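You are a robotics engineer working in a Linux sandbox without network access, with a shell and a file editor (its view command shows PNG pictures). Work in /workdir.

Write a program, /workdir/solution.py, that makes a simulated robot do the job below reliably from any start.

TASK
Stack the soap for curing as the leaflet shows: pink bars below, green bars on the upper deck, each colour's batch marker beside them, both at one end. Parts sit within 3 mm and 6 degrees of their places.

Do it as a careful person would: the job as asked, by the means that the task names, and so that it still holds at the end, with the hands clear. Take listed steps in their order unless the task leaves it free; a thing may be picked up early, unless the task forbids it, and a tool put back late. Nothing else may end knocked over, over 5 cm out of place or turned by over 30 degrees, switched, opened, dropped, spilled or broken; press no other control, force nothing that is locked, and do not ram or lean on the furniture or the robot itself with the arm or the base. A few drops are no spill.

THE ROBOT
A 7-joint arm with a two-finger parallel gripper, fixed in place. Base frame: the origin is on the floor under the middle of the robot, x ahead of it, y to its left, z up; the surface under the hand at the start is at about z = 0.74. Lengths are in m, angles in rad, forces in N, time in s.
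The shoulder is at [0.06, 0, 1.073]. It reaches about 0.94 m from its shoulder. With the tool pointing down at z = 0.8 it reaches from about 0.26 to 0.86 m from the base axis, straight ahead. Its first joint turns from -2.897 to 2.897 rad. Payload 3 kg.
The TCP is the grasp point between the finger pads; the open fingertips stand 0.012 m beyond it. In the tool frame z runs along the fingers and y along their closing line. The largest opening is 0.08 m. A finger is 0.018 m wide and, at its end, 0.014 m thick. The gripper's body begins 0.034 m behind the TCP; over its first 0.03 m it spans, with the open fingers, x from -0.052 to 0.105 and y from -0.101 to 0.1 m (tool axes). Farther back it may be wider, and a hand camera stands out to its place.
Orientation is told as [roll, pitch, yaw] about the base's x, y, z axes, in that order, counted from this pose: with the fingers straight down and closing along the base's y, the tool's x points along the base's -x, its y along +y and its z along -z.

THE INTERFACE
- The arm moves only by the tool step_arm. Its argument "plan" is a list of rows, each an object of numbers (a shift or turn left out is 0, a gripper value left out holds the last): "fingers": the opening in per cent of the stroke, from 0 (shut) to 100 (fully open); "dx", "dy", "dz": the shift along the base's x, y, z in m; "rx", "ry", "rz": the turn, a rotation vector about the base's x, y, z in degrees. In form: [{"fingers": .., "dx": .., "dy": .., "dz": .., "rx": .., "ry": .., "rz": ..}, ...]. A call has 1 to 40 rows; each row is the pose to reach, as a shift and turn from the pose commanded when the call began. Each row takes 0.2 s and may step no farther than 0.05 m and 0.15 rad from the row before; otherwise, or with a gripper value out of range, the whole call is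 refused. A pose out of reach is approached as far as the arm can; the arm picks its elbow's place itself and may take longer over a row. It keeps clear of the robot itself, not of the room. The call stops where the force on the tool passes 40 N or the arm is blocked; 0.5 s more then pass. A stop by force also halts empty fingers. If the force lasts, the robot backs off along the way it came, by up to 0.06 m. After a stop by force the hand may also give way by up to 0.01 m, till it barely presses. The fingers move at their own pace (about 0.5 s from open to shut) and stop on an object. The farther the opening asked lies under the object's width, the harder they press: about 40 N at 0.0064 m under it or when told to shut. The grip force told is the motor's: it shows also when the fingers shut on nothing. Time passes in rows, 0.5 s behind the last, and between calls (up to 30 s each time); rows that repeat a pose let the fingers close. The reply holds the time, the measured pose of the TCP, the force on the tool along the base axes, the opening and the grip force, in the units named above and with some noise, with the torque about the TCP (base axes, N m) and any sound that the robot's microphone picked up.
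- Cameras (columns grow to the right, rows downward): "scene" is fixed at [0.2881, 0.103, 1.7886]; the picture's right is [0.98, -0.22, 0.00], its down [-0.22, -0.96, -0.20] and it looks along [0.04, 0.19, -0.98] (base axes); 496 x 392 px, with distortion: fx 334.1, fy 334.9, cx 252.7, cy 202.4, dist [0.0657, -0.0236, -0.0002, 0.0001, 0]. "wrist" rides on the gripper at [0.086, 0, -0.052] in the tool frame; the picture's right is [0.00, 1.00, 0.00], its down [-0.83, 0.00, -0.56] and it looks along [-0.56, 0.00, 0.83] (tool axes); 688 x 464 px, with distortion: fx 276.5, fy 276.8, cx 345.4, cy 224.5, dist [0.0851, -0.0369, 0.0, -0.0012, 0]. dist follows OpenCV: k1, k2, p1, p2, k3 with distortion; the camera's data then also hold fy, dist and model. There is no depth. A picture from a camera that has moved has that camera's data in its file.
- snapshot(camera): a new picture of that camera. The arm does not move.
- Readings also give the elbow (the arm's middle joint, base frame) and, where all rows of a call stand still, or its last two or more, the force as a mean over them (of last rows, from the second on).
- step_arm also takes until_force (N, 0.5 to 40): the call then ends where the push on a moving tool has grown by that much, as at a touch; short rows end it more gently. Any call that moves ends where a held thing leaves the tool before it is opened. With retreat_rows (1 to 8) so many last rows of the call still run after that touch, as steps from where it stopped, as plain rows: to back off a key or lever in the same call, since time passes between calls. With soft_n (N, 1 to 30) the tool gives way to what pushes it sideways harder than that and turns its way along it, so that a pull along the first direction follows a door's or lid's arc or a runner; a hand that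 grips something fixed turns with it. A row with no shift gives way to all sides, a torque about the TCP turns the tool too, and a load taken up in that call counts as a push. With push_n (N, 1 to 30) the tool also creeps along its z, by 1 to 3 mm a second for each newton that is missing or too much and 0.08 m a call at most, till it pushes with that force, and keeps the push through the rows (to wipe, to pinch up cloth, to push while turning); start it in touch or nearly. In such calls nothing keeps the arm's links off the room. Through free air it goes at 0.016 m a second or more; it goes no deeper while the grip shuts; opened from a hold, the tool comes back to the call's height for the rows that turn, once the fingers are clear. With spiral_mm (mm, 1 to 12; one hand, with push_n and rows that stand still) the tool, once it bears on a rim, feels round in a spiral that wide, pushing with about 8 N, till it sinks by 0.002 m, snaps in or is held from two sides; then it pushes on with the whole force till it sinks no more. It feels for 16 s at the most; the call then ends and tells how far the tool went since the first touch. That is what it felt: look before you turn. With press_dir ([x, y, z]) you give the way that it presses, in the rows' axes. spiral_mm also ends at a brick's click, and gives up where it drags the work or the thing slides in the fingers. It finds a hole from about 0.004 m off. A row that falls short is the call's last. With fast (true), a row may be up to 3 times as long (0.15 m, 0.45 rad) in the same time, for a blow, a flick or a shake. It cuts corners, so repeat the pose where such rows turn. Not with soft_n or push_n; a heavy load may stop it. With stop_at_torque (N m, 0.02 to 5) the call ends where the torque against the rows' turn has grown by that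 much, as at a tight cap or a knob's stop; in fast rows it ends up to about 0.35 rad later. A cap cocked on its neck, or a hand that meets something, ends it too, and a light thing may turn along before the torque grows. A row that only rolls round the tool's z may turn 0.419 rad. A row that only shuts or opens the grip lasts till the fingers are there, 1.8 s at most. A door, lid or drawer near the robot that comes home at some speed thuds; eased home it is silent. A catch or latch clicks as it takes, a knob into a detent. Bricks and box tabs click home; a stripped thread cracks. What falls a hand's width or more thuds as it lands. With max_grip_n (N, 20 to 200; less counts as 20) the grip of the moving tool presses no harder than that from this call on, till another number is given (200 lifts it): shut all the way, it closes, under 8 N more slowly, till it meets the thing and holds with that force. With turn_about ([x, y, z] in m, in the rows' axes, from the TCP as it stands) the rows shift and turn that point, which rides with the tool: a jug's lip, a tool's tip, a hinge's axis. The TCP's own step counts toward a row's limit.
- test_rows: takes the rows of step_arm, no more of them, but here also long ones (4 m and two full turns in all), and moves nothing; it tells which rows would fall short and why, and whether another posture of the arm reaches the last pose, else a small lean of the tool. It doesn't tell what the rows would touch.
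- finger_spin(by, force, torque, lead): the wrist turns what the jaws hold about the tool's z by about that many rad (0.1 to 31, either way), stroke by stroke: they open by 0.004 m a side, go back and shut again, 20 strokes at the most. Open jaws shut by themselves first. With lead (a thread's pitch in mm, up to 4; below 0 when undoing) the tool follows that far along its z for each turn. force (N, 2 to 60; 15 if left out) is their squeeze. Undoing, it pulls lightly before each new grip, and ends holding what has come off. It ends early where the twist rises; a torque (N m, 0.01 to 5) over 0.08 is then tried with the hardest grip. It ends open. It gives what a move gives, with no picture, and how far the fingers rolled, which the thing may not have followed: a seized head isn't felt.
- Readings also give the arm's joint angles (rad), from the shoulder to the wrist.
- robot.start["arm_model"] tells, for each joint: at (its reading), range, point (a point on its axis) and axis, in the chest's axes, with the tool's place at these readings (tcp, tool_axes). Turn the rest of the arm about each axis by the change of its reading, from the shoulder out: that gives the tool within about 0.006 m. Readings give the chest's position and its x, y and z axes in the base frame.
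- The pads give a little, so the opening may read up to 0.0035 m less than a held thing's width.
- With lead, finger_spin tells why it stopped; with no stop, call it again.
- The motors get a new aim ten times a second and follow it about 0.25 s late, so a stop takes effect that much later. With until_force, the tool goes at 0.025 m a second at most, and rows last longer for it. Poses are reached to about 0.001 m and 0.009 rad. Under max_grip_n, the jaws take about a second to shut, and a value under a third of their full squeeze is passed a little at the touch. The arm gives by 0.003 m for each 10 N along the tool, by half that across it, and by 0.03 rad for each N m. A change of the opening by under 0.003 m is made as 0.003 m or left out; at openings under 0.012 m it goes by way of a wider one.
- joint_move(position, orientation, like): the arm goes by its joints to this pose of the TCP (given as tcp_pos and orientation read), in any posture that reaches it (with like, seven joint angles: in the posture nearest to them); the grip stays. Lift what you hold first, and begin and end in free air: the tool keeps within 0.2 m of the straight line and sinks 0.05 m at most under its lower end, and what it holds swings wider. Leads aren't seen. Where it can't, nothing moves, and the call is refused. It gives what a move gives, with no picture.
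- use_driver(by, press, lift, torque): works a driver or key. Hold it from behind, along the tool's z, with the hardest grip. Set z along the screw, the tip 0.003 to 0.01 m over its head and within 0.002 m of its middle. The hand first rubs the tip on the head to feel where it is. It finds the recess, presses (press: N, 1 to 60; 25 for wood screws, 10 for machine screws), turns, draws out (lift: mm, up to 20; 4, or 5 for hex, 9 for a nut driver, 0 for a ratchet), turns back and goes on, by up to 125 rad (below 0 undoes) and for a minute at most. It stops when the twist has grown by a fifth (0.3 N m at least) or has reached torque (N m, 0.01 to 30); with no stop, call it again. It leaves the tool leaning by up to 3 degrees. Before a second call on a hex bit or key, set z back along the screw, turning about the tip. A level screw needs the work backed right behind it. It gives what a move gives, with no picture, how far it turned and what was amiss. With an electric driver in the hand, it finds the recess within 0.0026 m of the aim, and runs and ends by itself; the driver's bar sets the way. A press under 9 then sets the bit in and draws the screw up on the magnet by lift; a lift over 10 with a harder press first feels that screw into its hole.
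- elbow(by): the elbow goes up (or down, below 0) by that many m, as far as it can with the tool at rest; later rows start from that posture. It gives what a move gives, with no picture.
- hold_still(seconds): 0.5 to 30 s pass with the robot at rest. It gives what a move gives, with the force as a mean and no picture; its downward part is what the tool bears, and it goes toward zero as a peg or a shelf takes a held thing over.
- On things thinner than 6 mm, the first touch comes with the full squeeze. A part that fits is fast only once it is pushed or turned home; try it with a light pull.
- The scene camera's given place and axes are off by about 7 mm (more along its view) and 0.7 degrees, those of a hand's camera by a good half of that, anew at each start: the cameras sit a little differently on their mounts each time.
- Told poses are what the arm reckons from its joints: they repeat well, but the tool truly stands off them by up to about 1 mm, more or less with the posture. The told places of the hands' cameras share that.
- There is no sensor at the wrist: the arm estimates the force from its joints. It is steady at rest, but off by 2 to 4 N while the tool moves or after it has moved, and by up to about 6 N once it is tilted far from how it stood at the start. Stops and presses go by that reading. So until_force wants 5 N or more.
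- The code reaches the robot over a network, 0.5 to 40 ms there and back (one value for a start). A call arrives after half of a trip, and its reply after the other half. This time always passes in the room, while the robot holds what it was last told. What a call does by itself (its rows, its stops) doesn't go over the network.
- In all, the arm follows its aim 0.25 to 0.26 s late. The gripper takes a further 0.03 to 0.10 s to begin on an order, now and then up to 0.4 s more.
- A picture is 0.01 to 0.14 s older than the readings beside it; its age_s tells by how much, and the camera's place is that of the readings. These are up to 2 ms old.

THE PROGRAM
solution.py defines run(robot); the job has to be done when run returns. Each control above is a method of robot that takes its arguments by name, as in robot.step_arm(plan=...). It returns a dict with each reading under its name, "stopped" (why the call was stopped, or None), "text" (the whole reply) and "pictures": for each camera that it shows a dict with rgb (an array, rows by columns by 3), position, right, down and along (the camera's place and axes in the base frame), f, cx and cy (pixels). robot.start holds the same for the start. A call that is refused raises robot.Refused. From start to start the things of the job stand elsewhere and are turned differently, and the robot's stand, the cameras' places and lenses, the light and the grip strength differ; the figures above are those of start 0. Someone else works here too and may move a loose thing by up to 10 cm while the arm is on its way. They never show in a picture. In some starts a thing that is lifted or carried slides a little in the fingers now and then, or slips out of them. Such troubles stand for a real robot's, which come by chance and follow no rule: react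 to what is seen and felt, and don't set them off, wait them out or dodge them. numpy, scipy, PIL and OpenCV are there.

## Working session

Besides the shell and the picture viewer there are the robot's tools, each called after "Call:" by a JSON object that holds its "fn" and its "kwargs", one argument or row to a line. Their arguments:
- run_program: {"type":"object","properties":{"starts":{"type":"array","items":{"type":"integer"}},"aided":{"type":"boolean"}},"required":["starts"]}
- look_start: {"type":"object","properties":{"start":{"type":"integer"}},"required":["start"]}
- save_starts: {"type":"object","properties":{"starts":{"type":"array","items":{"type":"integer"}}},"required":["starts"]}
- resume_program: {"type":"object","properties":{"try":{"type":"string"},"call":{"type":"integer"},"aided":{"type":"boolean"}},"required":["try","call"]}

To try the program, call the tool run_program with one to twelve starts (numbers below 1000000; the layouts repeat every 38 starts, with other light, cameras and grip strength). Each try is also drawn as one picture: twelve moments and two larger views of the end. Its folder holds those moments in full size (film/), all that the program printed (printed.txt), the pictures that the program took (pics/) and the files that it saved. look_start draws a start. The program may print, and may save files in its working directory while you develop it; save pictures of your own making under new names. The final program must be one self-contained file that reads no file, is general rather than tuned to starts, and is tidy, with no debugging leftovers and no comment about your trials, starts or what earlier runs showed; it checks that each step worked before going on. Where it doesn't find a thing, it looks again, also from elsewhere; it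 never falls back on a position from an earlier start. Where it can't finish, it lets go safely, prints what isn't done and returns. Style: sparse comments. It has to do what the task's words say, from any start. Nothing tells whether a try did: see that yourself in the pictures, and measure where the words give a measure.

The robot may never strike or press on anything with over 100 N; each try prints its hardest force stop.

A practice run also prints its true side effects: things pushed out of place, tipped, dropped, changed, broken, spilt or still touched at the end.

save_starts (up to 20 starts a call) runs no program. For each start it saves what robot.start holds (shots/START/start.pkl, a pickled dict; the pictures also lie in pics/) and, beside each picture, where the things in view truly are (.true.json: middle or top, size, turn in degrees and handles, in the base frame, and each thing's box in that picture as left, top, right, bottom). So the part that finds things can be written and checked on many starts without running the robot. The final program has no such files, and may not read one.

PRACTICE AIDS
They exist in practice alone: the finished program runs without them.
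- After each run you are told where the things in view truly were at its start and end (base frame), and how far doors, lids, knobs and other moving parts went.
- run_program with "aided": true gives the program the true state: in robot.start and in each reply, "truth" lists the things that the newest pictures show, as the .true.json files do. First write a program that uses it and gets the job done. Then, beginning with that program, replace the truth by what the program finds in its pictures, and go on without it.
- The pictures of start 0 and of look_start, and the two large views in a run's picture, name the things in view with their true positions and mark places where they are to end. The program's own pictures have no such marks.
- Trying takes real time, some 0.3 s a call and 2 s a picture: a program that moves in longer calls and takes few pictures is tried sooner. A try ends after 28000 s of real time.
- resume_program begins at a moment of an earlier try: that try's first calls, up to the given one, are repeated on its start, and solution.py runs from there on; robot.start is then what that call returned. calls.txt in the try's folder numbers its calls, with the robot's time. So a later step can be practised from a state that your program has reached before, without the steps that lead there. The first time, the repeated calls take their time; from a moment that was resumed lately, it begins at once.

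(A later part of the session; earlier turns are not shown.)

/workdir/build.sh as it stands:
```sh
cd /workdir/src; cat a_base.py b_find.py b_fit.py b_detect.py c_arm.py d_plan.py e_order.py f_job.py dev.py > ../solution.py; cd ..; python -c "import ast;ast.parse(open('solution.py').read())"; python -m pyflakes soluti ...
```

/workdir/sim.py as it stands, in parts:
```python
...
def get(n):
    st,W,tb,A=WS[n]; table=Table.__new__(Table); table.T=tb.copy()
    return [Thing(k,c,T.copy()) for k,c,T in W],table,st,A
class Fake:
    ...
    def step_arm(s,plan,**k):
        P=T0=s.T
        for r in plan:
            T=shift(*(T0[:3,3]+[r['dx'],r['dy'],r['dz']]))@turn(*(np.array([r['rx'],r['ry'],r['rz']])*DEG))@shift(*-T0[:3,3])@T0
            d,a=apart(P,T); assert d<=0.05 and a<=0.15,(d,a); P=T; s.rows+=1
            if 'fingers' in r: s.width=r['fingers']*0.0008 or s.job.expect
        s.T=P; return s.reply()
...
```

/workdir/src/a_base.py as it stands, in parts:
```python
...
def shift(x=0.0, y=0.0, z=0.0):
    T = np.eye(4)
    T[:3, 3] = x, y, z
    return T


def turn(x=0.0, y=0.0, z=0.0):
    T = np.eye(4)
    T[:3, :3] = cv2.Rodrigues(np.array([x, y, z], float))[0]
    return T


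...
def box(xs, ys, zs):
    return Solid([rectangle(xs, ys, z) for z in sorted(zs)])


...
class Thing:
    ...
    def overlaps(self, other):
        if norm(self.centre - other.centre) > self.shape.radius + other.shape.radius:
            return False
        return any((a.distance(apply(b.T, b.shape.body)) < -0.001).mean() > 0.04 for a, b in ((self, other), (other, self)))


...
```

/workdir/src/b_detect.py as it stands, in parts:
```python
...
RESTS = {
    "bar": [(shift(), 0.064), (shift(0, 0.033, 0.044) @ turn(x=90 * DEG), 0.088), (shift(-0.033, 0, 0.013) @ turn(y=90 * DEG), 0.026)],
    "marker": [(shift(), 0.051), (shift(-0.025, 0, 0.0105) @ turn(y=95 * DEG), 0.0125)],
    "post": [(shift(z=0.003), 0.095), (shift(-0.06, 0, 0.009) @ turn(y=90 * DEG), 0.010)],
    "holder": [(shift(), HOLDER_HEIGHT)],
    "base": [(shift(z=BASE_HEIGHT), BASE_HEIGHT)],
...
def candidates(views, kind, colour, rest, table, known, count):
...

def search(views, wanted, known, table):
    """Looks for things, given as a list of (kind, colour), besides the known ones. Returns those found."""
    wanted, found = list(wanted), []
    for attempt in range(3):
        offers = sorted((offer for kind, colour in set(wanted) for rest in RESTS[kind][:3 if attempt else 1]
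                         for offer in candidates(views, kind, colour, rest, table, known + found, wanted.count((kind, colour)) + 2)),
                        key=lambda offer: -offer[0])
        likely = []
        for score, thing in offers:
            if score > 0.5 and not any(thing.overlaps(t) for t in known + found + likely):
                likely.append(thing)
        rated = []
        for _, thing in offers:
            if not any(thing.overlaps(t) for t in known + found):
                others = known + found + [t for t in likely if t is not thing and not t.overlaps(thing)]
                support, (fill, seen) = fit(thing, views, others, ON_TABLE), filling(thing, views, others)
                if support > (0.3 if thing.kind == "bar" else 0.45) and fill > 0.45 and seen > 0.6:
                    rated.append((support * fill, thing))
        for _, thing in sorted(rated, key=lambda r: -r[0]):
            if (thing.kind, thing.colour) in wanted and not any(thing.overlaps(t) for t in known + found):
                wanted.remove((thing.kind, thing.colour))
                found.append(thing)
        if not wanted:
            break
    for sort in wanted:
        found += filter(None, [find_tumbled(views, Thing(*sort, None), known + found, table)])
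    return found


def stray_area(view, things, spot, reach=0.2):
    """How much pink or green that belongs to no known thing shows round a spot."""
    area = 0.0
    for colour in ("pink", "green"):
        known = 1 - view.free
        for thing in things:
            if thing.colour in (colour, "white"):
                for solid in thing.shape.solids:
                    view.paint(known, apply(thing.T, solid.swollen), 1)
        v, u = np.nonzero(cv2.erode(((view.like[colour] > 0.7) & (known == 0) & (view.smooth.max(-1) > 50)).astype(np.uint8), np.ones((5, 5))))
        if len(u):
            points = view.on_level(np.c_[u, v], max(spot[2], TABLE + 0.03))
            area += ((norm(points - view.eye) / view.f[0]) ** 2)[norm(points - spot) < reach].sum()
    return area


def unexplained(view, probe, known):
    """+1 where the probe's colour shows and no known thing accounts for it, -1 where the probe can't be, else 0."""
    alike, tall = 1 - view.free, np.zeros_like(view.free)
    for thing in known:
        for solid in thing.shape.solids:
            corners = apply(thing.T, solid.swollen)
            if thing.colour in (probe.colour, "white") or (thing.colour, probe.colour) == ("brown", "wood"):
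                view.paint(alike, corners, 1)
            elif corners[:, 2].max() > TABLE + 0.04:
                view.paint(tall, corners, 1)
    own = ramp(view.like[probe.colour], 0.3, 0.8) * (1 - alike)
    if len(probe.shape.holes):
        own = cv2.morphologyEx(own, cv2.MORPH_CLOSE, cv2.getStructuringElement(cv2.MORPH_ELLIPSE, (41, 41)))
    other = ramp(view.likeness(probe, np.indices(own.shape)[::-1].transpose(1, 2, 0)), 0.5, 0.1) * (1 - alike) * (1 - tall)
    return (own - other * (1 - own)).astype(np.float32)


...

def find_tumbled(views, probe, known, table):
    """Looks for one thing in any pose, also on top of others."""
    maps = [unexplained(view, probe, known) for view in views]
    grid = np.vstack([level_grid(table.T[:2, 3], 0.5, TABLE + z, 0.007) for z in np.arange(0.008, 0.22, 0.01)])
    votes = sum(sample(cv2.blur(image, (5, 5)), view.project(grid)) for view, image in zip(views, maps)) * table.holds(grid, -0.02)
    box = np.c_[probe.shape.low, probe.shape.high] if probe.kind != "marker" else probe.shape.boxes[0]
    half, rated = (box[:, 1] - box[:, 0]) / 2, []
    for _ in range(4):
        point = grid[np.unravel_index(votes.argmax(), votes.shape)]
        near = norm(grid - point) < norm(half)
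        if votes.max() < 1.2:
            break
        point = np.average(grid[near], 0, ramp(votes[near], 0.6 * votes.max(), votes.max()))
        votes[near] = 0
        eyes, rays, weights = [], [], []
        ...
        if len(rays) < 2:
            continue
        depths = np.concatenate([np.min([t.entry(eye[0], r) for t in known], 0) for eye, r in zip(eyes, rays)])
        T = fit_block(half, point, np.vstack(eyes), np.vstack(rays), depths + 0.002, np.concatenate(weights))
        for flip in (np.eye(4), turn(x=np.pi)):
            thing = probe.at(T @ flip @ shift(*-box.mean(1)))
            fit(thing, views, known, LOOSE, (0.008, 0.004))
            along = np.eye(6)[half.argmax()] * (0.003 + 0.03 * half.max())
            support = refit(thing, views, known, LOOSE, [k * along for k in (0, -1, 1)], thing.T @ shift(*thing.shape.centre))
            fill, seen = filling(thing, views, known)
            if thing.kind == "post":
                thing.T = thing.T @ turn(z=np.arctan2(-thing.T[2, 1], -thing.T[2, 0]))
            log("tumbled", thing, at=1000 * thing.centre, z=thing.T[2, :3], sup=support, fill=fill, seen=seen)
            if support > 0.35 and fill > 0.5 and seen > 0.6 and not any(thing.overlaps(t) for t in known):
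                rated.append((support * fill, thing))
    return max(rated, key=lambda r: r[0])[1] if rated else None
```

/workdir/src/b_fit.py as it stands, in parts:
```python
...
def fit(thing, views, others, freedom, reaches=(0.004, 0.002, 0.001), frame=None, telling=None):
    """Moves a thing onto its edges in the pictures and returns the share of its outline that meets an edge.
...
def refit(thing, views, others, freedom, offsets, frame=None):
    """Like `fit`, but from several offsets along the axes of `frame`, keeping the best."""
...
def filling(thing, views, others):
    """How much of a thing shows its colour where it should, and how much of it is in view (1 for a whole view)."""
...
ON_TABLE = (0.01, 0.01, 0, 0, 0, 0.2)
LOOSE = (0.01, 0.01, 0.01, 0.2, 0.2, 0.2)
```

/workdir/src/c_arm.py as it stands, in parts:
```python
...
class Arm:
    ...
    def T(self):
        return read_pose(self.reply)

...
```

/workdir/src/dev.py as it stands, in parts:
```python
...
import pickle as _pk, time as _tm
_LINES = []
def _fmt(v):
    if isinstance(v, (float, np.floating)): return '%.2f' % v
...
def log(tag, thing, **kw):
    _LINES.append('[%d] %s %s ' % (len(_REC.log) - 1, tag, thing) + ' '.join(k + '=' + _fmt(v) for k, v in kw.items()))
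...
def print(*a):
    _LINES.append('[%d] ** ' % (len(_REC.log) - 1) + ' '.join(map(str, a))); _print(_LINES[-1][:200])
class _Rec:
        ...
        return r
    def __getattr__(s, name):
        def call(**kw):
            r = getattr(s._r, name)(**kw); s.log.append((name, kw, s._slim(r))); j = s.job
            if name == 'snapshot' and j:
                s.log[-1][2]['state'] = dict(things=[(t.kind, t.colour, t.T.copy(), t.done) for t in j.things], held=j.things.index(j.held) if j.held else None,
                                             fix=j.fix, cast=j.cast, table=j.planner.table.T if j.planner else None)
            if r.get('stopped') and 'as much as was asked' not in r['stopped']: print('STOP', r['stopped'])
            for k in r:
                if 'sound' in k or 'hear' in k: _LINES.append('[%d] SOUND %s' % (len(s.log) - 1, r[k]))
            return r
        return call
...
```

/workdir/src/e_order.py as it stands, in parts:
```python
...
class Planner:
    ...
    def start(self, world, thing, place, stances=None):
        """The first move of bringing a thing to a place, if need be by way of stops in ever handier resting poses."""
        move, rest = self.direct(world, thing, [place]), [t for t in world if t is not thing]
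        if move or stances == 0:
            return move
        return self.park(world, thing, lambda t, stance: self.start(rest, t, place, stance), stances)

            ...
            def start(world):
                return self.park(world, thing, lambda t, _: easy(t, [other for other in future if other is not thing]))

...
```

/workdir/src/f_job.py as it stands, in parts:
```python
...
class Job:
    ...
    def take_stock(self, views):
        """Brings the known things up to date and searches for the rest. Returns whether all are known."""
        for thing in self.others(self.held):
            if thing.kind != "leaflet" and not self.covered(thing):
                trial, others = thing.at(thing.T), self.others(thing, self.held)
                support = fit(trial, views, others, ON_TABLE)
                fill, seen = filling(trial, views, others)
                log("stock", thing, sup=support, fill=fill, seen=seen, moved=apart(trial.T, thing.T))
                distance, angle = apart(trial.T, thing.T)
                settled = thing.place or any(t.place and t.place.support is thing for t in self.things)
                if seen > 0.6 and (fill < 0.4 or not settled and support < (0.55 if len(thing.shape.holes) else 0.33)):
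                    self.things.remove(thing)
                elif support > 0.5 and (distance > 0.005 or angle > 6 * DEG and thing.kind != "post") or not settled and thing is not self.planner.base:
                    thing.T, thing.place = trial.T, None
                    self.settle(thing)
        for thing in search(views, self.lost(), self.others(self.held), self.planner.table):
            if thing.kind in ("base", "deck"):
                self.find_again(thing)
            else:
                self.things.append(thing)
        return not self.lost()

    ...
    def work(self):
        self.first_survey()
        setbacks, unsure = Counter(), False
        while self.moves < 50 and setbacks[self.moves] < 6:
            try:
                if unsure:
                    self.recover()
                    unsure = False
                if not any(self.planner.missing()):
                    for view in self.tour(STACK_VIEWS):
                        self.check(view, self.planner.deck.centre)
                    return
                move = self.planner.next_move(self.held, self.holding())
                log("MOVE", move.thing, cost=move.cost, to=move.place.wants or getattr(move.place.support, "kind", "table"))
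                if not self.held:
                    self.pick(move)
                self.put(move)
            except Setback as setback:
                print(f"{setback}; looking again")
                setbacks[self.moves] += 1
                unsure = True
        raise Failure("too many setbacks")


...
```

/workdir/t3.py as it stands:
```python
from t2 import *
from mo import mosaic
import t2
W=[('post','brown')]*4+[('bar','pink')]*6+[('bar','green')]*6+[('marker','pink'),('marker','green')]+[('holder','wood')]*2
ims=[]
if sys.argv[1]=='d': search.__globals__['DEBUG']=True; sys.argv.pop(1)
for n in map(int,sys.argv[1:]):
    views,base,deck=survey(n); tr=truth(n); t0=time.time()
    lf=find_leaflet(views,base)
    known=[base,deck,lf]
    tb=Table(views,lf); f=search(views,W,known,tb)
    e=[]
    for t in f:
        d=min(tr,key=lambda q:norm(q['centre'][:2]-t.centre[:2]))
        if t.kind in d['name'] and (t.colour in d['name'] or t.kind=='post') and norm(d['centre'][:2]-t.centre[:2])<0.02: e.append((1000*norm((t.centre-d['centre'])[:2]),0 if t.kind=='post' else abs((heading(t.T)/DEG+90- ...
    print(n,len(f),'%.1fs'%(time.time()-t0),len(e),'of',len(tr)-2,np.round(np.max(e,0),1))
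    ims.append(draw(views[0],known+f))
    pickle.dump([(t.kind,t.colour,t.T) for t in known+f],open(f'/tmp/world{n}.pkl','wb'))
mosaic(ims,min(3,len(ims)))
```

```bash
cd /workdir; python - <<'E'
p='src/b_detect.py'; s=open(p).read()
a=s.index('def search('); b=s.index('def stray_area')
c=s.index('def unexplained')
stray=s[b:c].rstrip()+'\n'; rest=s[c:]; s=s[:a]
rest=rest.replace('''def find_tumbled(views, probe, known, table):
    """Looks for one thing in any pose, also on top of others."""''','''def tumbled(views, probe, known, table):
    """Possible poses of a thing that lies askew or on top of others."""''')
rest=rest.replace("half, rated = (box[:, 1] - box[:, 0]) / 2, []","half = (box[:, 1] - box[:, 0]) / 2")
a=rest.index("            support = refit(")
rest=rest[:a]+'''            refit(thing, views, known, LOOSE, [k * along for k in (0, -1, 1)], thing.T @ shift(*thing.shape.centre))
            if thing.kind == "post":
                thing.T = thing.T @ turn(z=np.arctan2(thing.T[2, 1], thing.T[2, 0]) + np.pi)
            yield thing
'''
s+=rest+'''

def sure(thing, support):
    return support > (0.67 if len(thing.shape.holes) else 0.5)


def search(views, wanted, known, table):
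    """Looks for things, given as a list of (kind, colour), besides the known ones. Returns those found."""
    wanted, found = list(wanted), []
    for attempt in range(4):
        offers = sorted((offer for kind, colour in set(wanted) for rest in RESTS[kind][:3 if attempt else 1]
                         for offer in candidates(views, kind, colour, rest, table, known + found, wanted.count((kind, colour)) + 2)),
                        key=lambda offer: -offer[0])
        likely, rated = [], []
        for score, thing in offers:
            if score > 0.5 and not any(thing.overlaps(t) for t in known + found + likely):
                likely.append(thing)
        if attempt > 1:
            offers += [(0, thing) for sort in set(wanted) for thing in tumbled(views, Thing(*sort, None), known + found, table)]
        for _, thing in offers:
            if not any(thing.overlaps(t) for t in known + found):
                others = known + found + [t for t in likely if t is not thing and not t.overlaps(thing)]
                support, (fill, seen) = fit(thing, views, others, ON_TABLE), filling(thing, views, others)
                if attempt:
                    log("offer", thing, at=1000 * thing.centre, z=thing.T[2, :3], sup=support, fill=fill, seen=seen)
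                passable = attempt > 1 and support > (0.3 if thing.kind == "bar" else 0.45)
                if (sure(thing, support) or passable) and fill > 0.45 and seen > 0.6:
                    rated.append((support * fill, thing))
        for _, thing in sorted(rated, key=lambda r: -r[0]):
            if thing.sort in wanted and not any(thing.overlaps(t) for t in known + found):
                wanted.remove(thing.sort)
                found.append(thing)
        if not wanted:
            break
    return found


'''+stray
open(p,'w').write(s)
p='src/f_job.py'; s=open(p).read()
s=s.replace("not settled and support < (0.55 if len(thing.shape.holes) else 0.33))","not settled and not sure(thing, support))")
open(p,'w').write(s)
p='src/dev.py'; s=open(p).read()
s=s.replace('''            r = getattr(s._r, name)(**kw); s.log''','''            r = s._drop(kw) if name == 'step_arm' and DROP else None
            r = r or getattr(s._r, name)(**kw); s.log''')
s=s.replace('''    def __getattr__(s, name):''','''    def _drop(s, kw):
        j, plan = s.job, kw['plan']
        if not hasattr(s, 'rng') or 'rng' not in s.__dict__: s.rng = np.random.default_rng(int(1e4 * abs(s.start['pictures']['wrist']['f'])))
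        if not j.held or len(plan) < 6 or 'until_force' in kw or s.rng.random() > DROP.get(j.held.kind, 0): return None
        k = s.rng.integers(1, len(plan) - 1); rows = [dict(r) for r in plan[:k + 2]]
        for r in rows[k:]: r['fingers'] = min(100, (j.arm.width + 0.004) / 0.0008)
        r = s._r.step_arm(plan=rows); print('DROP', j.held, 'row', k, 'of', len(plan), np.round(r['tcp_pos'], 3))
        s._r.hold_still(seconds=0.5)
        r = s._r.step_arm(plan=[{'fingers': 0}]); r['stopped'] = 'the held thing left the tool' if r['width'] < 0.005 else 'dev'
        return r
    def __getattr__(s, name):''')
s=s.replace("if not hasattr(s, 'rng') or 'rng' not in s.__dict__:","if 'rng' not in s.__dict__:")
s=s.replace("_LINES = []","_LINES = []\nDROP = {}")
s=s.replace("s.log[-1][2]['state'] = dict(things=[(t.kind, t.colour, t.T.copy(), t.done) for t in j.things]","s.log[-1][2]['state'] = dict(things=[(t.kind, t.colour, t.T.copy(), t.done) for t in j.things], moves=j.moves")
open(p,'w').write(s)
p='src/f_job.py'; s=open(p).read()
s=s.replace("while self.moves < 50 and","while self.moves < 70 and")
open(p,'w').write(s)
E
python t3.py 0 5 9 > /tmp/a.txt 2>&1 & python sim.py 0 6 16 > /tmp/b.txt 2>&1; wait; cat /tmp/a.txt /tmp/b.txt; sh build.sh
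```

```text
0 20 9.4s 14 of 14 [1.8 0.8]
5 20 6.6s 14 of 14 [2.4 2. ]
9 20 6.2s 14 of 14 [2. 1.]
0 23 moves 27s 1007 rows gB>table P>deck gB>table pM10/25,70>holder pM/22,22
6 21 moves 17s 919 rows P>deck pM14/30,10>deck
16 21 moves 14s 955 rows P>deck pM13/57,55>deck gM/20,20 gB4/15,15 gB5/15,15
```

Call:
{"fn": "run_program", "kwargs": {
  "starts": [42,44,46,49,50,53,54,57]
}}

```text
start 42: the program ran to its end; ended at 400 s after 262 calls; force stops 0; side effects: none; picture: runs/013_start42/film.png
truly, at the start (base frame, m): rack base middle [0.564, -0.034, 0.754], turned -92.0 degrees; upper deck middle [0.354, -0.053, 0.749], turned -94.0 degrees; rack post middle [0.599, 0.182, 0.804], turned 0.0 degrees; rack post middle [0.599, 0.23, 0.804], turned 0.0 degrees; rack post middle [0.599, -0.272, 0.804], turned 0.0 degrees; rack post middle [0.599, -0.32, 0.804], turned 0.0 degrees; pink soap bar middle [0.377, 0.162, 0.773], turned 5.0 degrees; pink soap bar middle [0.356, 0.31, 0.773], turned -1.0 degrees; pink soap bar middle [0.348, -0.317, 0.773], turned -8.0 degrees; pink soap bar middle [0.503, 0.233, 0.773], turned -2.0 degrees; pink soap bar middle [0.487, -0.249, 0.773], turned -18.0 degrees; pink soap bar middle [0.485, -0.4, 0.773], turned -1.0 degrees; pink batch marker middle [0.764, 0.284, 0.765], turned 90.0 degrees; green soap bar middle [0.396, 0.227, 0.773], turned 15.0 degrees; green soap bar middle [0.359, -0.267, 0.773], turned -4.0 degrees; green soap bar middle [0.339, -0.398, 0.773], turned 39.0 degrees
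truly, at the end (base frame, m): rack base middle [0.564, -0.034, 0.754], turned -92.0 degrees; upper deck middle [0.564, -0.034, 0.872], turned -92.0 degrees; rack post middle [0.528, 0.124, 0.815], turned -34.0 degrees; rack post middle [0.519, -0.189, 0.815], turned -60.0 degrees; rack post middle [0.608, 0.121, 0.815], turned 61.0 degrees; pink soap bar middle [0.562, -0.013, 0.793], turned -2.0 degrees; pink soap bar middle [0.56, -0.104, 0.793], turned -2.0 degrees; pink soap bar middle [0.565, 0.033, 0.793], turned -1.0 degrees; pink soap bar middle [0.561, -0.059, 0.793], turned -1.0 degrees; pink soap bar middle [0.56, -0.15, 0.793], turned -2.0 degrees; pink soap bar middle [0.567, 0.081, 0.793], turned -2.0 degrees; green soap bar middle [0.564, -0.013, 0.906], turned -2.0 degrees; green soap bar middle [0.56, -0.105, 0.906], turned -2.0 degrees; green soap bar middle [0.565, 0.034, 0.906], turned 179.0 degrees; green soap bar middle [0.569, 0.081, 0.906], turned -2.0 degrees; green soap bar middle [0.563, -0.059, 0.906], turned -2.0 degrees
[262] ** The stack is complete.
263 calls, 69 pictures, 531 s, cpu 44 s

start 44: the program ran to its end; ended at 625 s after 434 calls; force stops 0; side effects: none; picture: runs/013_start44/film.png
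truly, at the start (base frame, m): rack base middle [0.504, 0.511, 0.754], turned -50.0 degrees; upper deck middle [0.36, 0.369, 0.749], turned -53.0 degrees; rack post middle [0.366, 0.694, 0.804], turned 45.0 degrees; rack post middle [0.332, 0.728, 0.804], turned 45.0 degrees; rack post middle [0.687, 0.373, 0.804], turned 45.0 degrees; rack post middle [0.721, 0.339, 0.804], turned 45.0 degrees; pink soap bar middle [0.194, 0.5, 0.773], turned 42.0 degrees; pink soap bar middle [0.118, 0.613, 0.773], turned 26.0 degrees; pink soap bar middle [0.542, 0.159, 0.773], turned 38.0 degrees; pink soap bar middle [0.236, 0.652, 0.773], turned 29.0 degrees; pink soap bar middle [0.619, 0.309, 0.773], turned 50.0 degrees; pink soap bar middle [0.703, 0.208, 0.773], turned 52.0 degrees; pink batch marker middle [0.372, 0.822, 0.765], turned -90.0 degrees; green soap bar middle [0.158, 0.567, 0.773], turned 39.0 degrees; green soap bar middle [0.483, 0.194, 0.773], turned 50.0 degrees; green soap bar middle [0.605, 0.115, 0.773], turned -90.0 degrees
truly, at the end (base frame, m): rack base middle [0.504, 0.511, 0.754], turned -50.0 degrees; upper deck middle [0.505, 0.511, 0.872], turned -50.0 degrees; rack post middle [0.573, 0.365, 0.815], turned -31.0 degrees; rack post middle [0.373, 0.607, 0.815], turned 26.0 degrees; rack post middle [0.435, 0.657, 0.815], turned 115.0 degrees; pink soap bar middle [0.519, 0.492, 0.793], turned 40.0 degrees; pink soap bar middle [0.489, 0.527, 0.793], turned 40.0 degrees; pink soap bar middle [0.547, 0.456, 0.793], turned 40.0 degrees; pink soap bar middle [0.46, 0.562, 0.793], turned 40.0 degrees; pink soap bar middle [0.431, 0.599, 0.793], turned 39.0 degrees; pink soap bar middle [0.578, 0.42, 0.793], turned 40.0 degrees; green soap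 bar middle [0.491, 0.527, 0.906], turned 40.0 degrees; green soap bar middle [0.461, 0.562, 0.906], turned 40.0 degrees; green soap bar middle [0.43, 0.599, 0.906], turned -140.0 degrees; green soap bar middle [0.549, 0.456, 0.906], turned 40.0 degrees; green soap bar middle [0.578, 0.421, 0.906], turned -140.0 degrees
[234] ** the post doesn't go in; looking again
[326] ** the arm stopped: out of reach; looking again
[395] ** the arm stopped: out of reach; looking again
[434] ** The stack is complete.
435 calls, 123 pictures, 877 s, cpu 73 s

start 46: the program ran to its end; ended at 179 s after 109 calls; force stops 0; side effects: none; picture: runs/013_start46/film.png
truly, at the start (base frame, m): rack base middle [0.438, 0.5, 0.754], turned -38.0 degrees; upper deck middle [0.313, 0.411, 0.749], turned -44.0 degrees; rack post middle [0.295, 0.694, 0.804], turned 45.0 degrees; rack post middle [0.261, 0.728, 0.804], turned 45.0 degrees; rack post middle [0.616, 0.373, 0.804], turned 45.0 degrees; rack post middle [0.65, 0.339, 0.804], turned 45.0 degrees; pink soap bar middle [0.135, 0.521, 0.773], turned 43.0 degrees; pink soap bar middle [0.043, 0.595, 0.773], turned 30.0 degrees; pink soap bar middle [0.463, 0.167, 0.773], turned -135.0 degrees; pink soap bar middle [0.175, 0.633, 0.773], turned 45.0 degrees; pink soap bar middle [0.541, 0.3, 0.773], turned 37.0 degrees; pink soap bar middle [0.58, 0.172, 0.773], turned 51.0 degrees; pink batch marker middle [0.205, 0.792, 0.765], turned 82.0 degrees; green soap bar middle [0.088, 0.555, 0.773], turned 45.0 degrees; green soap bar middle [0.441, 0.21, 0.773], turned 42.0 degrees; green soap bar middle [0.505, 0.091, 0.773], turned -114.0 degrees
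truly, at the end (base frame, m): rack base middle [0.438, 0.5, 0.754], turned -38.0 degrees; upper deck middle [0.313, 0.411, 0.749], turned -44.0 degrees; rack post middle [0.295, 0.694, 0.804], turned 45.0 degrees; rack post middle [0.261, 0.728, 0.804], turned 45.0 degrees; rack post middle [0.616, 0.373, 0.804], turned 45.0 degrees; rack post middle [0.65, 0.339, 0.804], turned 45.0 degrees; pink soap bar middle [0.42, 0.512, 0.793], turned 52.0 degrees; pink soap bar middle [0.53, 0.429, 0.793], turned 53.0 degrees; pink soap bar middle [0.347, 0.571, 0.793], turned -128.0 degrees; pink soap bar middle [0.384, 0.541, 0.793], turned 53.0 degrees; pink soap bar middle [0.492, 0.457, 0.793], turned 52.0 degrees; pink soap bar middle [0.456, 0.483, 0.793], turned 52.0 degrees; pink batch marker middle [0.205, 0.792, 0.765], turned 82.0 degrees; green soap bar middle [0.088, 0.555, 0.773], turned 45.0 degrees; green soap bar middle [0.441, 0.21, 0.773], turned 42.0 degrees; green soap bar middle [0.505, 0.091, 0.773], turned -114.0 degrees
[43] ** the arm stopped: out of reach; looking again
[109] ** Not finished: there is no room or reach for moving the pink marker.
110 calls, 34 pictures, 246 s, cpu 36 s

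start 49: the program ran to its end; ended at 520 s after 363 calls; force stops 0; side effects: none; picture: runs/013_start49/film.png
truly, at the start (base frame, m): rack base middle [0.245, 0.554, 0.754], turned -170.0 degrees; upper deck middle [0.24, 0.373, 0.749], turned 7.0 degrees; rack post middle [0.018, 0.599, 0.804], turned 90.0 degrees; rack post middle [-0.03, 0.599, 0.804], turned 90.0 degrees; rack post middle [0.472, 0.599, 0.804], turned 90.0 degrees; rack post middle [0.52, 0.599, 0.804], turned 90.0 degrees; pink soap bar middle [0.026, 0.393, 0.773], turned 80.0 degrees; pink soap bar middle [-0.087, 0.345, 0.773], turned 95.0 degrees; pink soap bar middle [0.513, 0.345, 0.773], turned 82.0 degrees; pink soap bar middle [-0.028, 0.479, 0.773], turned 91.0 degrees; pink soap bar middle [0.472, 0.492, 0.773], turned 84.0 degrees; pink soap bar middle [0.59, 0.524, 0.773], turned 138.0 degrees; pink batch marker middle [-0.014, 0.786, 0.765], turned -101.0 degrees; green soap bar middle [-0.031, 0.338, 0.773], turned 79.0 degrees; green soap bar middle [0.457, 0.387, 0.773], turned 92.0 degrees; green soap bar middle [0.581, 0.354, 0.773], turned 106.0 degrees
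truly, at the end (base frame, m): rack base middle [0.245, 0.554, 0.754], turned -170.0 degrees; upper deck middle [0.24, 0.373, 0.749], turned 7.0 degrees; rack post middle [0.018, 0.599, 0.804], turned 90.0 degrees; rack post middle [-0.03, 0.599, 0.804], turned 90.0 degrees; rack post middle [0.473, 0.6, 0.804], turned 83.0 degrees; rack post middle [0.52, 0.599, 0.804], turned 90.0 degrees; pink soap bar middle [0.315, 0.565, 0.793], turned 100.0 degrees; pink soap bar middle [0.27, 0.557, 0.793], turned 100.0 degrees; pink soap bar middle [0.361, 0.572, 0.793], turned 100.0 degrees; pink soap bar middle [0.178, 0.542, 0.793], turned 100.0 degrees; pink soap bar middle [0.133, 0.533, 0.793], turned 100.0 degrees; pink soap bar middle [0.225, 0.549, 0.793], turned 100.0 degrees; pink batch marker middle [0.452, 0.575, 0.76], turned -37.0 degrees; green soap bar middle [-0.031, 0.338, 0.773], turned 79.0 degrees; green soap bar middle [0.457, 0.387, 0.773], turned 92.0 degrees; green soap bar middle [0.581, 0.354, 0.773], turned 106.0 degrees
[62] ** the pink marker doesn't go in; looking again
[115] ** the pink marker doesn't go in; looking again
[170] ** the pink marker doesn't go in; looking again
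[227] ** the pink marker doesn't go in; looking again
[273] ** the pink marker doesn't stand as it should; looking again
[363] ** Not finished: there is no room or reach for moving the pink marker.
364 calls, 110 pictures, 845 s, cpu 116 s

start 50: the program ran to its end; ended at 474 s after 311 calls; force stops 0; side effects: none; picture: runs/013_start50/film.png
truly, at the start (base frame, m): rack base middle [0.428, 0.444, 0.754], turned -43.0 degrees; upper deck middle [0.335, 0.322, 0.749], turned -47.0 degrees; rack post middle [0.33, 0.658, 0.804], turned 45.0 degrees; rack post middle [0.296, 0.692, 0.804], turned 45.0 degrees; rack post middle [0.651, 0.337, 0.804], turned 45.0 degrees; rack post middle [0.685, 0.303, 0.804], turned 45.0 degrees; pink soap bar middle [0.168, 0.447, 0.773], turned 45.0 degrees; pink soap bar middle [0.038, 0.561, 0.773], turned 43.0 degrees; pink soap bar middle [0.492, 0.114, 0.773], turned 31.0 degrees; pink soap bar middle [0.206, 0.627, 0.773], turned -66.0 degrees; pink soap bar middle [0.572, 0.29, 0.773], turned 48.0 degrees; pink soap bar middle [0.648, 0.184, 0.773], turned 52.0 degrees; pink batch marker middle [0.283, 0.751, 0.765], turned 37.0 degrees; green soap bar middle [0.142, 0.546, 0.773], turned 67.0 degrees; green soap bar middle [0.479, 0.177, 0.773], turned 43.0 degrees; green soap bar middle [0.571, 0.105, 0.773], turned 47.0 degrees
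truly, at the end (base frame, m): rack base middle [0.428, 0.444, 0.754], turned -43.0 degrees; upper deck middle [0.428, 0.444, 0.872], turned -43.0 degrees; rack post middle [0.516, 0.308, 0.815], turned 33.0 degrees; rack post middle [0.285, 0.521, 0.815], turned 33.0 degrees; rack post middle [0.34, 0.58, 0.815], turned 127.0 degrees; pink soap bar middle [0.479, 0.396, 0.793], turned 48.0 degrees; pink soap bar middle [0.445, 0.428, 0.793], turned 48.0 degrees; pink soap bar middle [0.41, 0.458, 0.793], turned 48.0 degrees; pink soap bar middle [0.376, 0.489, 0.793], turned -133.0 degrees; pink soap bar middle [0.343, 0.521, 0.793], turned 47.0 degrees; pink soap bar middle [0.514, 0.365, 0.793], turned 48.0 degrees; green soap bar middle [0.479, 0.396, 0.906], turned 47.0 degrees; green soap bar middle [0.378, 0.489, 0.906], turned 47.0 degrees; green soap bar middle [0.445, 0.427, 0.906], turned 47.0 degrees; green soap bar middle [0.343, 0.522, 0.906], turned 47.0 degrees; green soap bar middle [0.512, 0.364, 0.906], turned 47.0 degrees
[225] ** the arm stopped: out of reach; looking again
[311] ** The stack is complete.
312 calls, 86 pictures, 626 s, cpu 50 s

start 53: the program ran to its end; ended at 525 s after 331 calls; force stops 0; side effects: cs mint5 on the floor; picture: runs/013_start53/film.png
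truly, at the start (base frame, m): rack base middle [0.398, 0.495, 0.754], turned -45.0 degrees; upper deck middle [0.3, 0.378, 0.749], turned -45.0 degrees; rack post middle [0.295, 0.694, 0.804], turned 45.0 degrees; rack post middle [0.261, 0.728, 0.804], turned 45.0 degrees; rack post middle [0.616, 0.373, 0.804], turned 45.0 degrees; rack post middle [0.65, 0.339, 0.804], turned 45.0 degrees; pink soap bar middle [0.115, 0.497, 0.773], turned 24.0 degrees; pink soap bar middle [0.049, 0.605, 0.773], turned -121.0 degrees; pink soap bar middle [0.485, 0.167, 0.773], turned -147.0 degrees; pink soap bar middle [0.194, 0.651, 0.773], turned 46.0 degrees; pink soap bar middle [0.53, 0.312, 0.773], turned 27.0 degrees; pink soap bar middle [0.641, 0.225, 0.773], turned 160.0 degrees; pink batch marker middle [0.214, 0.807, 0.765], turned -74.0 degrees; green soap bar middle [0.094, 0.568, 0.773], turned 42.0 degrees; green soap bar middle [0.34, 0.202, 0.773], turned -39.0 degrees; green soap bar middle [0.553, 0.151, 0.773], turned -144.0 degrees
truly, at the end (base frame, m): rack base middle [0.398, 0.495, 0.754], turned -45.0 degrees; upper deck middle [0.399, 0.494, 0.872], turned -45.0 degrees; rack post middle [0.481, 0.355, 0.815], turned 7.0 degrees; rack post middle [0.259, 0.577, 0.815], turned 36.0 degrees; rack post middle [0.316, 0.634, 0.815], turned 120.0 degrees; pink soap bar middle [0.449, 0.445, 0.793], turned 45.0 degrees; pink soap bar middle [0.415, 0.477, 0.793], turned -135.0 degrees; pink soap bar middle [0.383, 0.509, 0.793], turned -135.0 degrees; pink soap bar middle [0.316, 0.575, 0.793], turned 45.0 degrees; pink soap bar middle [0.48, 0.412, 0.793], turned 45.0 degrees; pink soap bar middle [0.351, 0.542, 0.793], turned -135.0 degrees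; green soap bar middle [0.479, 0.411, 0.906], turned 45.0 degrees; green soap bar middle [0.413, 0.477, 0.906], turned 45.0 degrees; green soap bar middle [0.572, 0.138, 0.753], turned -176.0 degrees; green soap bar middle [0.52, 0.313, 0.773], turned 48.0 degrees; green soap bar middle [0.447, 0.443, 0.906], turned -135.0 degrees
[198] ** STOP stopped in row 3: the held thing left the tool; the commanded pose is now the measured one
[198] ** the green bar slipped out; looking again
[267] ** STOP stopped in row 10: the held thing left the tool; the commanded pose is now the measured one
[267] ** the green bar slipped out; looking again
[331] ** Not finished: can't find the green bar.
332 calls, 103 pictures, 683 s, cpu 79 s

start 54: the program ran to its end; ended at 382 s after 230 calls; force stops 0; side effects: none; picture: runs/013_start54/film.png
truly, at the start (base frame, m): rack base middle [0.693, -0.047, 0.754], turned -93.0 degrees; upper deck middle [0.537, -0.052, 0.749], turned -85.0 degrees; rack post middle [0.749, 0.182, 0.804], turned 0.0 degrees; rack post middle [0.749, 0.23, 0.804], turned 0.0 degrees; rack post middle [0.749, -0.272, 0.804], turned 0.0 degrees; rack post middle [0.749, -0.32, 0.804], turned 0.0 degrees; pink soap bar middle [0.516, 0.158, 0.773], turned -2.0 degrees; pink soap bar middle [0.526, 0.291, 0.773], turned 13.0 degrees; pink soap bar middle [0.507, -0.343, 0.773], turned -4.0 degrees; pink soap bar middle [0.646, 0.231, 0.773], turned 9.0 degrees; pink soap bar middle [0.649, -0.259, 0.773], turned 3.0 degrees; pink soap bar middle [0.634, -0.387, 0.773], turned -17.0 degrees; pink batch marker middle [0.911, 0.229, 0.765], turned 150.0 degrees; green soap bar middle [0.539, 0.227, 0.773], turned 10.0 degrees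; green soap bar middle [0.518, -0.286, 0.773], turned 1.0 degrees; green soap bar middle [0.482, -0.399, 0.773], turned -175.0 degrees
truly, at the end (base frame, m): rack base middle [0.693, -0.047, 0.754], turned -93.0 degrees; upper deck middle [0.537, -0.052, 0.749], turned -85.0 degrees; rack post middle [0.749, 0.182, 0.804], turned 0.0 degrees; rack post middle [0.512, -0.211, 0.806], turned -90.0 degrees; rack post middle [0.749, -0.272, 0.804], turned 0.0 degrees; rack post middle [0.749, -0.32, 0.804], turned 0.0 degrees; pink soap bar middle [0.694, -0.072, 0.793], turned -3.0 degrees; pink soap bar middle [0.69, -0.114, 0.793], turned -3.0 degrees; pink soap bar middle [0.693, -0.025, 0.793], turned -2.0 degrees; pink soap bar middle [0.695, 0.021, 0.793], turned -2.0 degrees; pink soap bar middle [0.698, 0.068, 0.793], turned -2.0 degrees; pink soap bar middle [0.688, -0.163, 0.793], turned -3.0 degrees; pink batch marker middle [0.911, 0.229, 0.765], turned 150.0 degrees; green soap bar middle [0.539, 0.227, 0.773], turned 10.0 degrees; green soap bar middle [0.518, -0.286, 0.773], turned 1.0 degrees; green soap bar middle [0.482, -0.399, 0.773], turned -175.0 degrees
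[109] ** STOP stopped in row 4: the arm was blocked (forearm on something outside); the commanded pose is now the measured one
[110] ** the hand met something on its way down to the pink marker; looking again
[133] ** STOP stopped in row 4: the arm was blocked (forearm on something outside); the commanded pose is now the measured one
[134] ** the hand met something on its way down to the pink marker; looking again
[157] ** STOP stopped in row 4: the arm was blocked (forearm on something outside); the commanded pose is now the measured one
[158] ** the hand met something on its way down to the pink marker; looking again
[181] ** STOP stopped in row 4: the arm was blocked (forearm on something outside); the commanded pose is now the measured one
[182] ** the hand met something on its way down to the pink marker; looking again
[205] ** STOP stopped in row 4: the arm was blocked (forearm on something outside); the commanded pose is now the measured one
[206] ** the hand met something on its way down to the pink marker; looking again
[230] ** the arm stopped: out of reach; looking again
[230] ** Not finished: too many setbacks.
231 calls, 76 pictures, 439 s, cpu 46 s

start 57: the program ran to its end; ended at 657 s after 414 calls; force stops 0; side effects: cs mint1 on the floor; picture: runs/013_start57/film.png
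truly, at the start (base frame, m): rack base middle [0.476, 0.429, 0.754], turned -50.0 degrees; upper deck middle [0.358, 0.31, 0.749], turned -48.0 degrees; rack post middle [0.366, 0.623, 0.804], turned 45.0 degrees; rack post middle [0.332, 0.657, 0.804], turned 45.0 degrees; rack post middle [0.687, 0.302, 0.804], turned 45.0 degrees; rack post middle [0.721, 0.268, 0.804], turned 45.0 degrees; pink soap bar middle [0.211, 0.464, 0.773], turned 46.0 degrees; pink soap bar middle [0.086, 0.503, 0.773], turned -141.0 degrees; pink soap bar middle [0.566, 0.083, 0.773], turned 53.0 degrees; pink soap bar middle [0.252, 0.578, 0.773], turned 50.0 degrees; pink soap bar middle [0.618, 0.241, 0.773], turned 39.0 degrees; pink soap bar middle [0.72, 0.157, 0.773], turned -79.0 degrees; pink batch marker middle [0.335, 0.741, 0.765], turned -31.0 degrees; green soap bar middle [0.154, 0.482, 0.773], turned 29.0 degrees; green soap bar middle [0.522, 0.121, 0.773], turned 56.0 degrees; green soap bar middle [0.65, 0.084, 0.773], turned 38.0 degrees
truly, at the end (base frame, m): rack base middle [0.476, 0.429, 0.754], turned -50.0 degrees; upper deck middle [0.476, 0.429, 0.872], turned -51.0 degrees; rack post middle [0.346, 0.524, 0.815], turned 24.0 degrees; rack post middle [0.545, 0.281, 0.815], turned 7.0 degrees; rack post middle [0.407, 0.575, 0.815], turned 109.0 degrees; pink soap bar middle [0.401, 0.518, 0.793], turned 40.0 degrees; pink soap bar middle [0.462, 0.445, 0.793], turned -141.0 degrees; pink soap bar middle [0.491, 0.409, 0.793], turned 40.0 degrees; pink soap bar middle [0.431, 0.481, 0.793], turned 42.0 degrees; pink soap bar middle [0.521, 0.374, 0.793], turned 40.0 degrees; pink soap bar middle [0.549, 0.338, 0.793], turned -141.0 degrees; green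 soap bar middle [0.154, 0.482, 0.773], turned 29.0 degrees; green soap bar middle [0.549, 0.338, 0.906], turned 39.0 degrees; green soap bar middle [0.49, 0.411, 0.906], turned 40.0 degrees; green soap bar middle [0.521, 0.375, 0.906], turned 40.0 degrees; green soap bar middle [0.648, 0.274, 0.764], turned 65.0 degrees
[116] ** the arm stopped: out of reach; looking again
[213] ** STOP stopped in row 7: the held thing left the tool; the commanded pose is now the measured one
[213] ** the green bar slipped out; looking again
[253] ** STOP stopped in row 5: the held thing left the tool; the commanded pose is now the measured one
[253] ** the green bar slipped out; looking again
[311] ** there is no room for putting down the green bar; looking again
[349] ** there is no room for putting down the green bar; looking again
[350] ** STOP stopped in row 3: the held thing left the tool; the commanded pose is now the measured one
[350] ** the green bar slipped out; looking again
[414] ** Not finished: can't find the green bar.
415 calls, 137 pictures, 899 s, cpu 116 s
```

```bash
cd /workdir; wc -l src/*.py; ls; ls runs | tail -30; cat build.sh
```

```text
  408 src/a_base.py
  211 src/b_detect.py
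   98 src/b_find.py
  136 src/b_fit.py
  129 src/c_arm.py
  226 src/d_plan.py
   56 src/dev.py
  145 src/e_order.py
  341 src/f_job.py
   13 src/t_near.py
   15 src/t_reach.py
   25 src/t_survey.py
 1803 total
build.sh
cal0.py
cam.py
col0.py
dl.py
lib0.py
m2.py
m3.py
m4.py
m5.py
meas.py
mkw.py
mo.py
pics
rl.py
runs
shots
sim.py
solution.py
src
start0
t1.py
t10.py
t11.py
t12.py
t13.py
t14.py
t15.py
t16.py
t17.py
t18.py
t19.py
t2.py
t20.py
t21.py
t22.py
t23.py
t24.py
t25.py
t26.py
t27.py
t28.py
t3.py
t4.py
t5.py
t6.py
t7.py
t8.py
t9.py
tl.py
v
worlds.pkl
x4.npy
007_start18
007_start2
007_start3
007_start5
007_start6
007_start7
007_start9
008_start6
009_start2
010_start0
010_start10
010_start2
010_start9
011_start39
011_start42
011_start46
011_start49
011_start50
011_start53
011_start54
011_start57
012_start42
013_start42
013_start44
013_start46
013_start49
013_start50
013_start53
013_start54
013_start57
cd /workdir/src; cat a_base.py b_find.py b_fit.py b_detect.py c_arm.py d_plan.py e_order.py f_job.py dev.py > ../solution.py; cd ..; python -c "import ast;ast.parse(open('solution.py').read())"; python -m pyflakes solution.py 2>/dev/null | head
```

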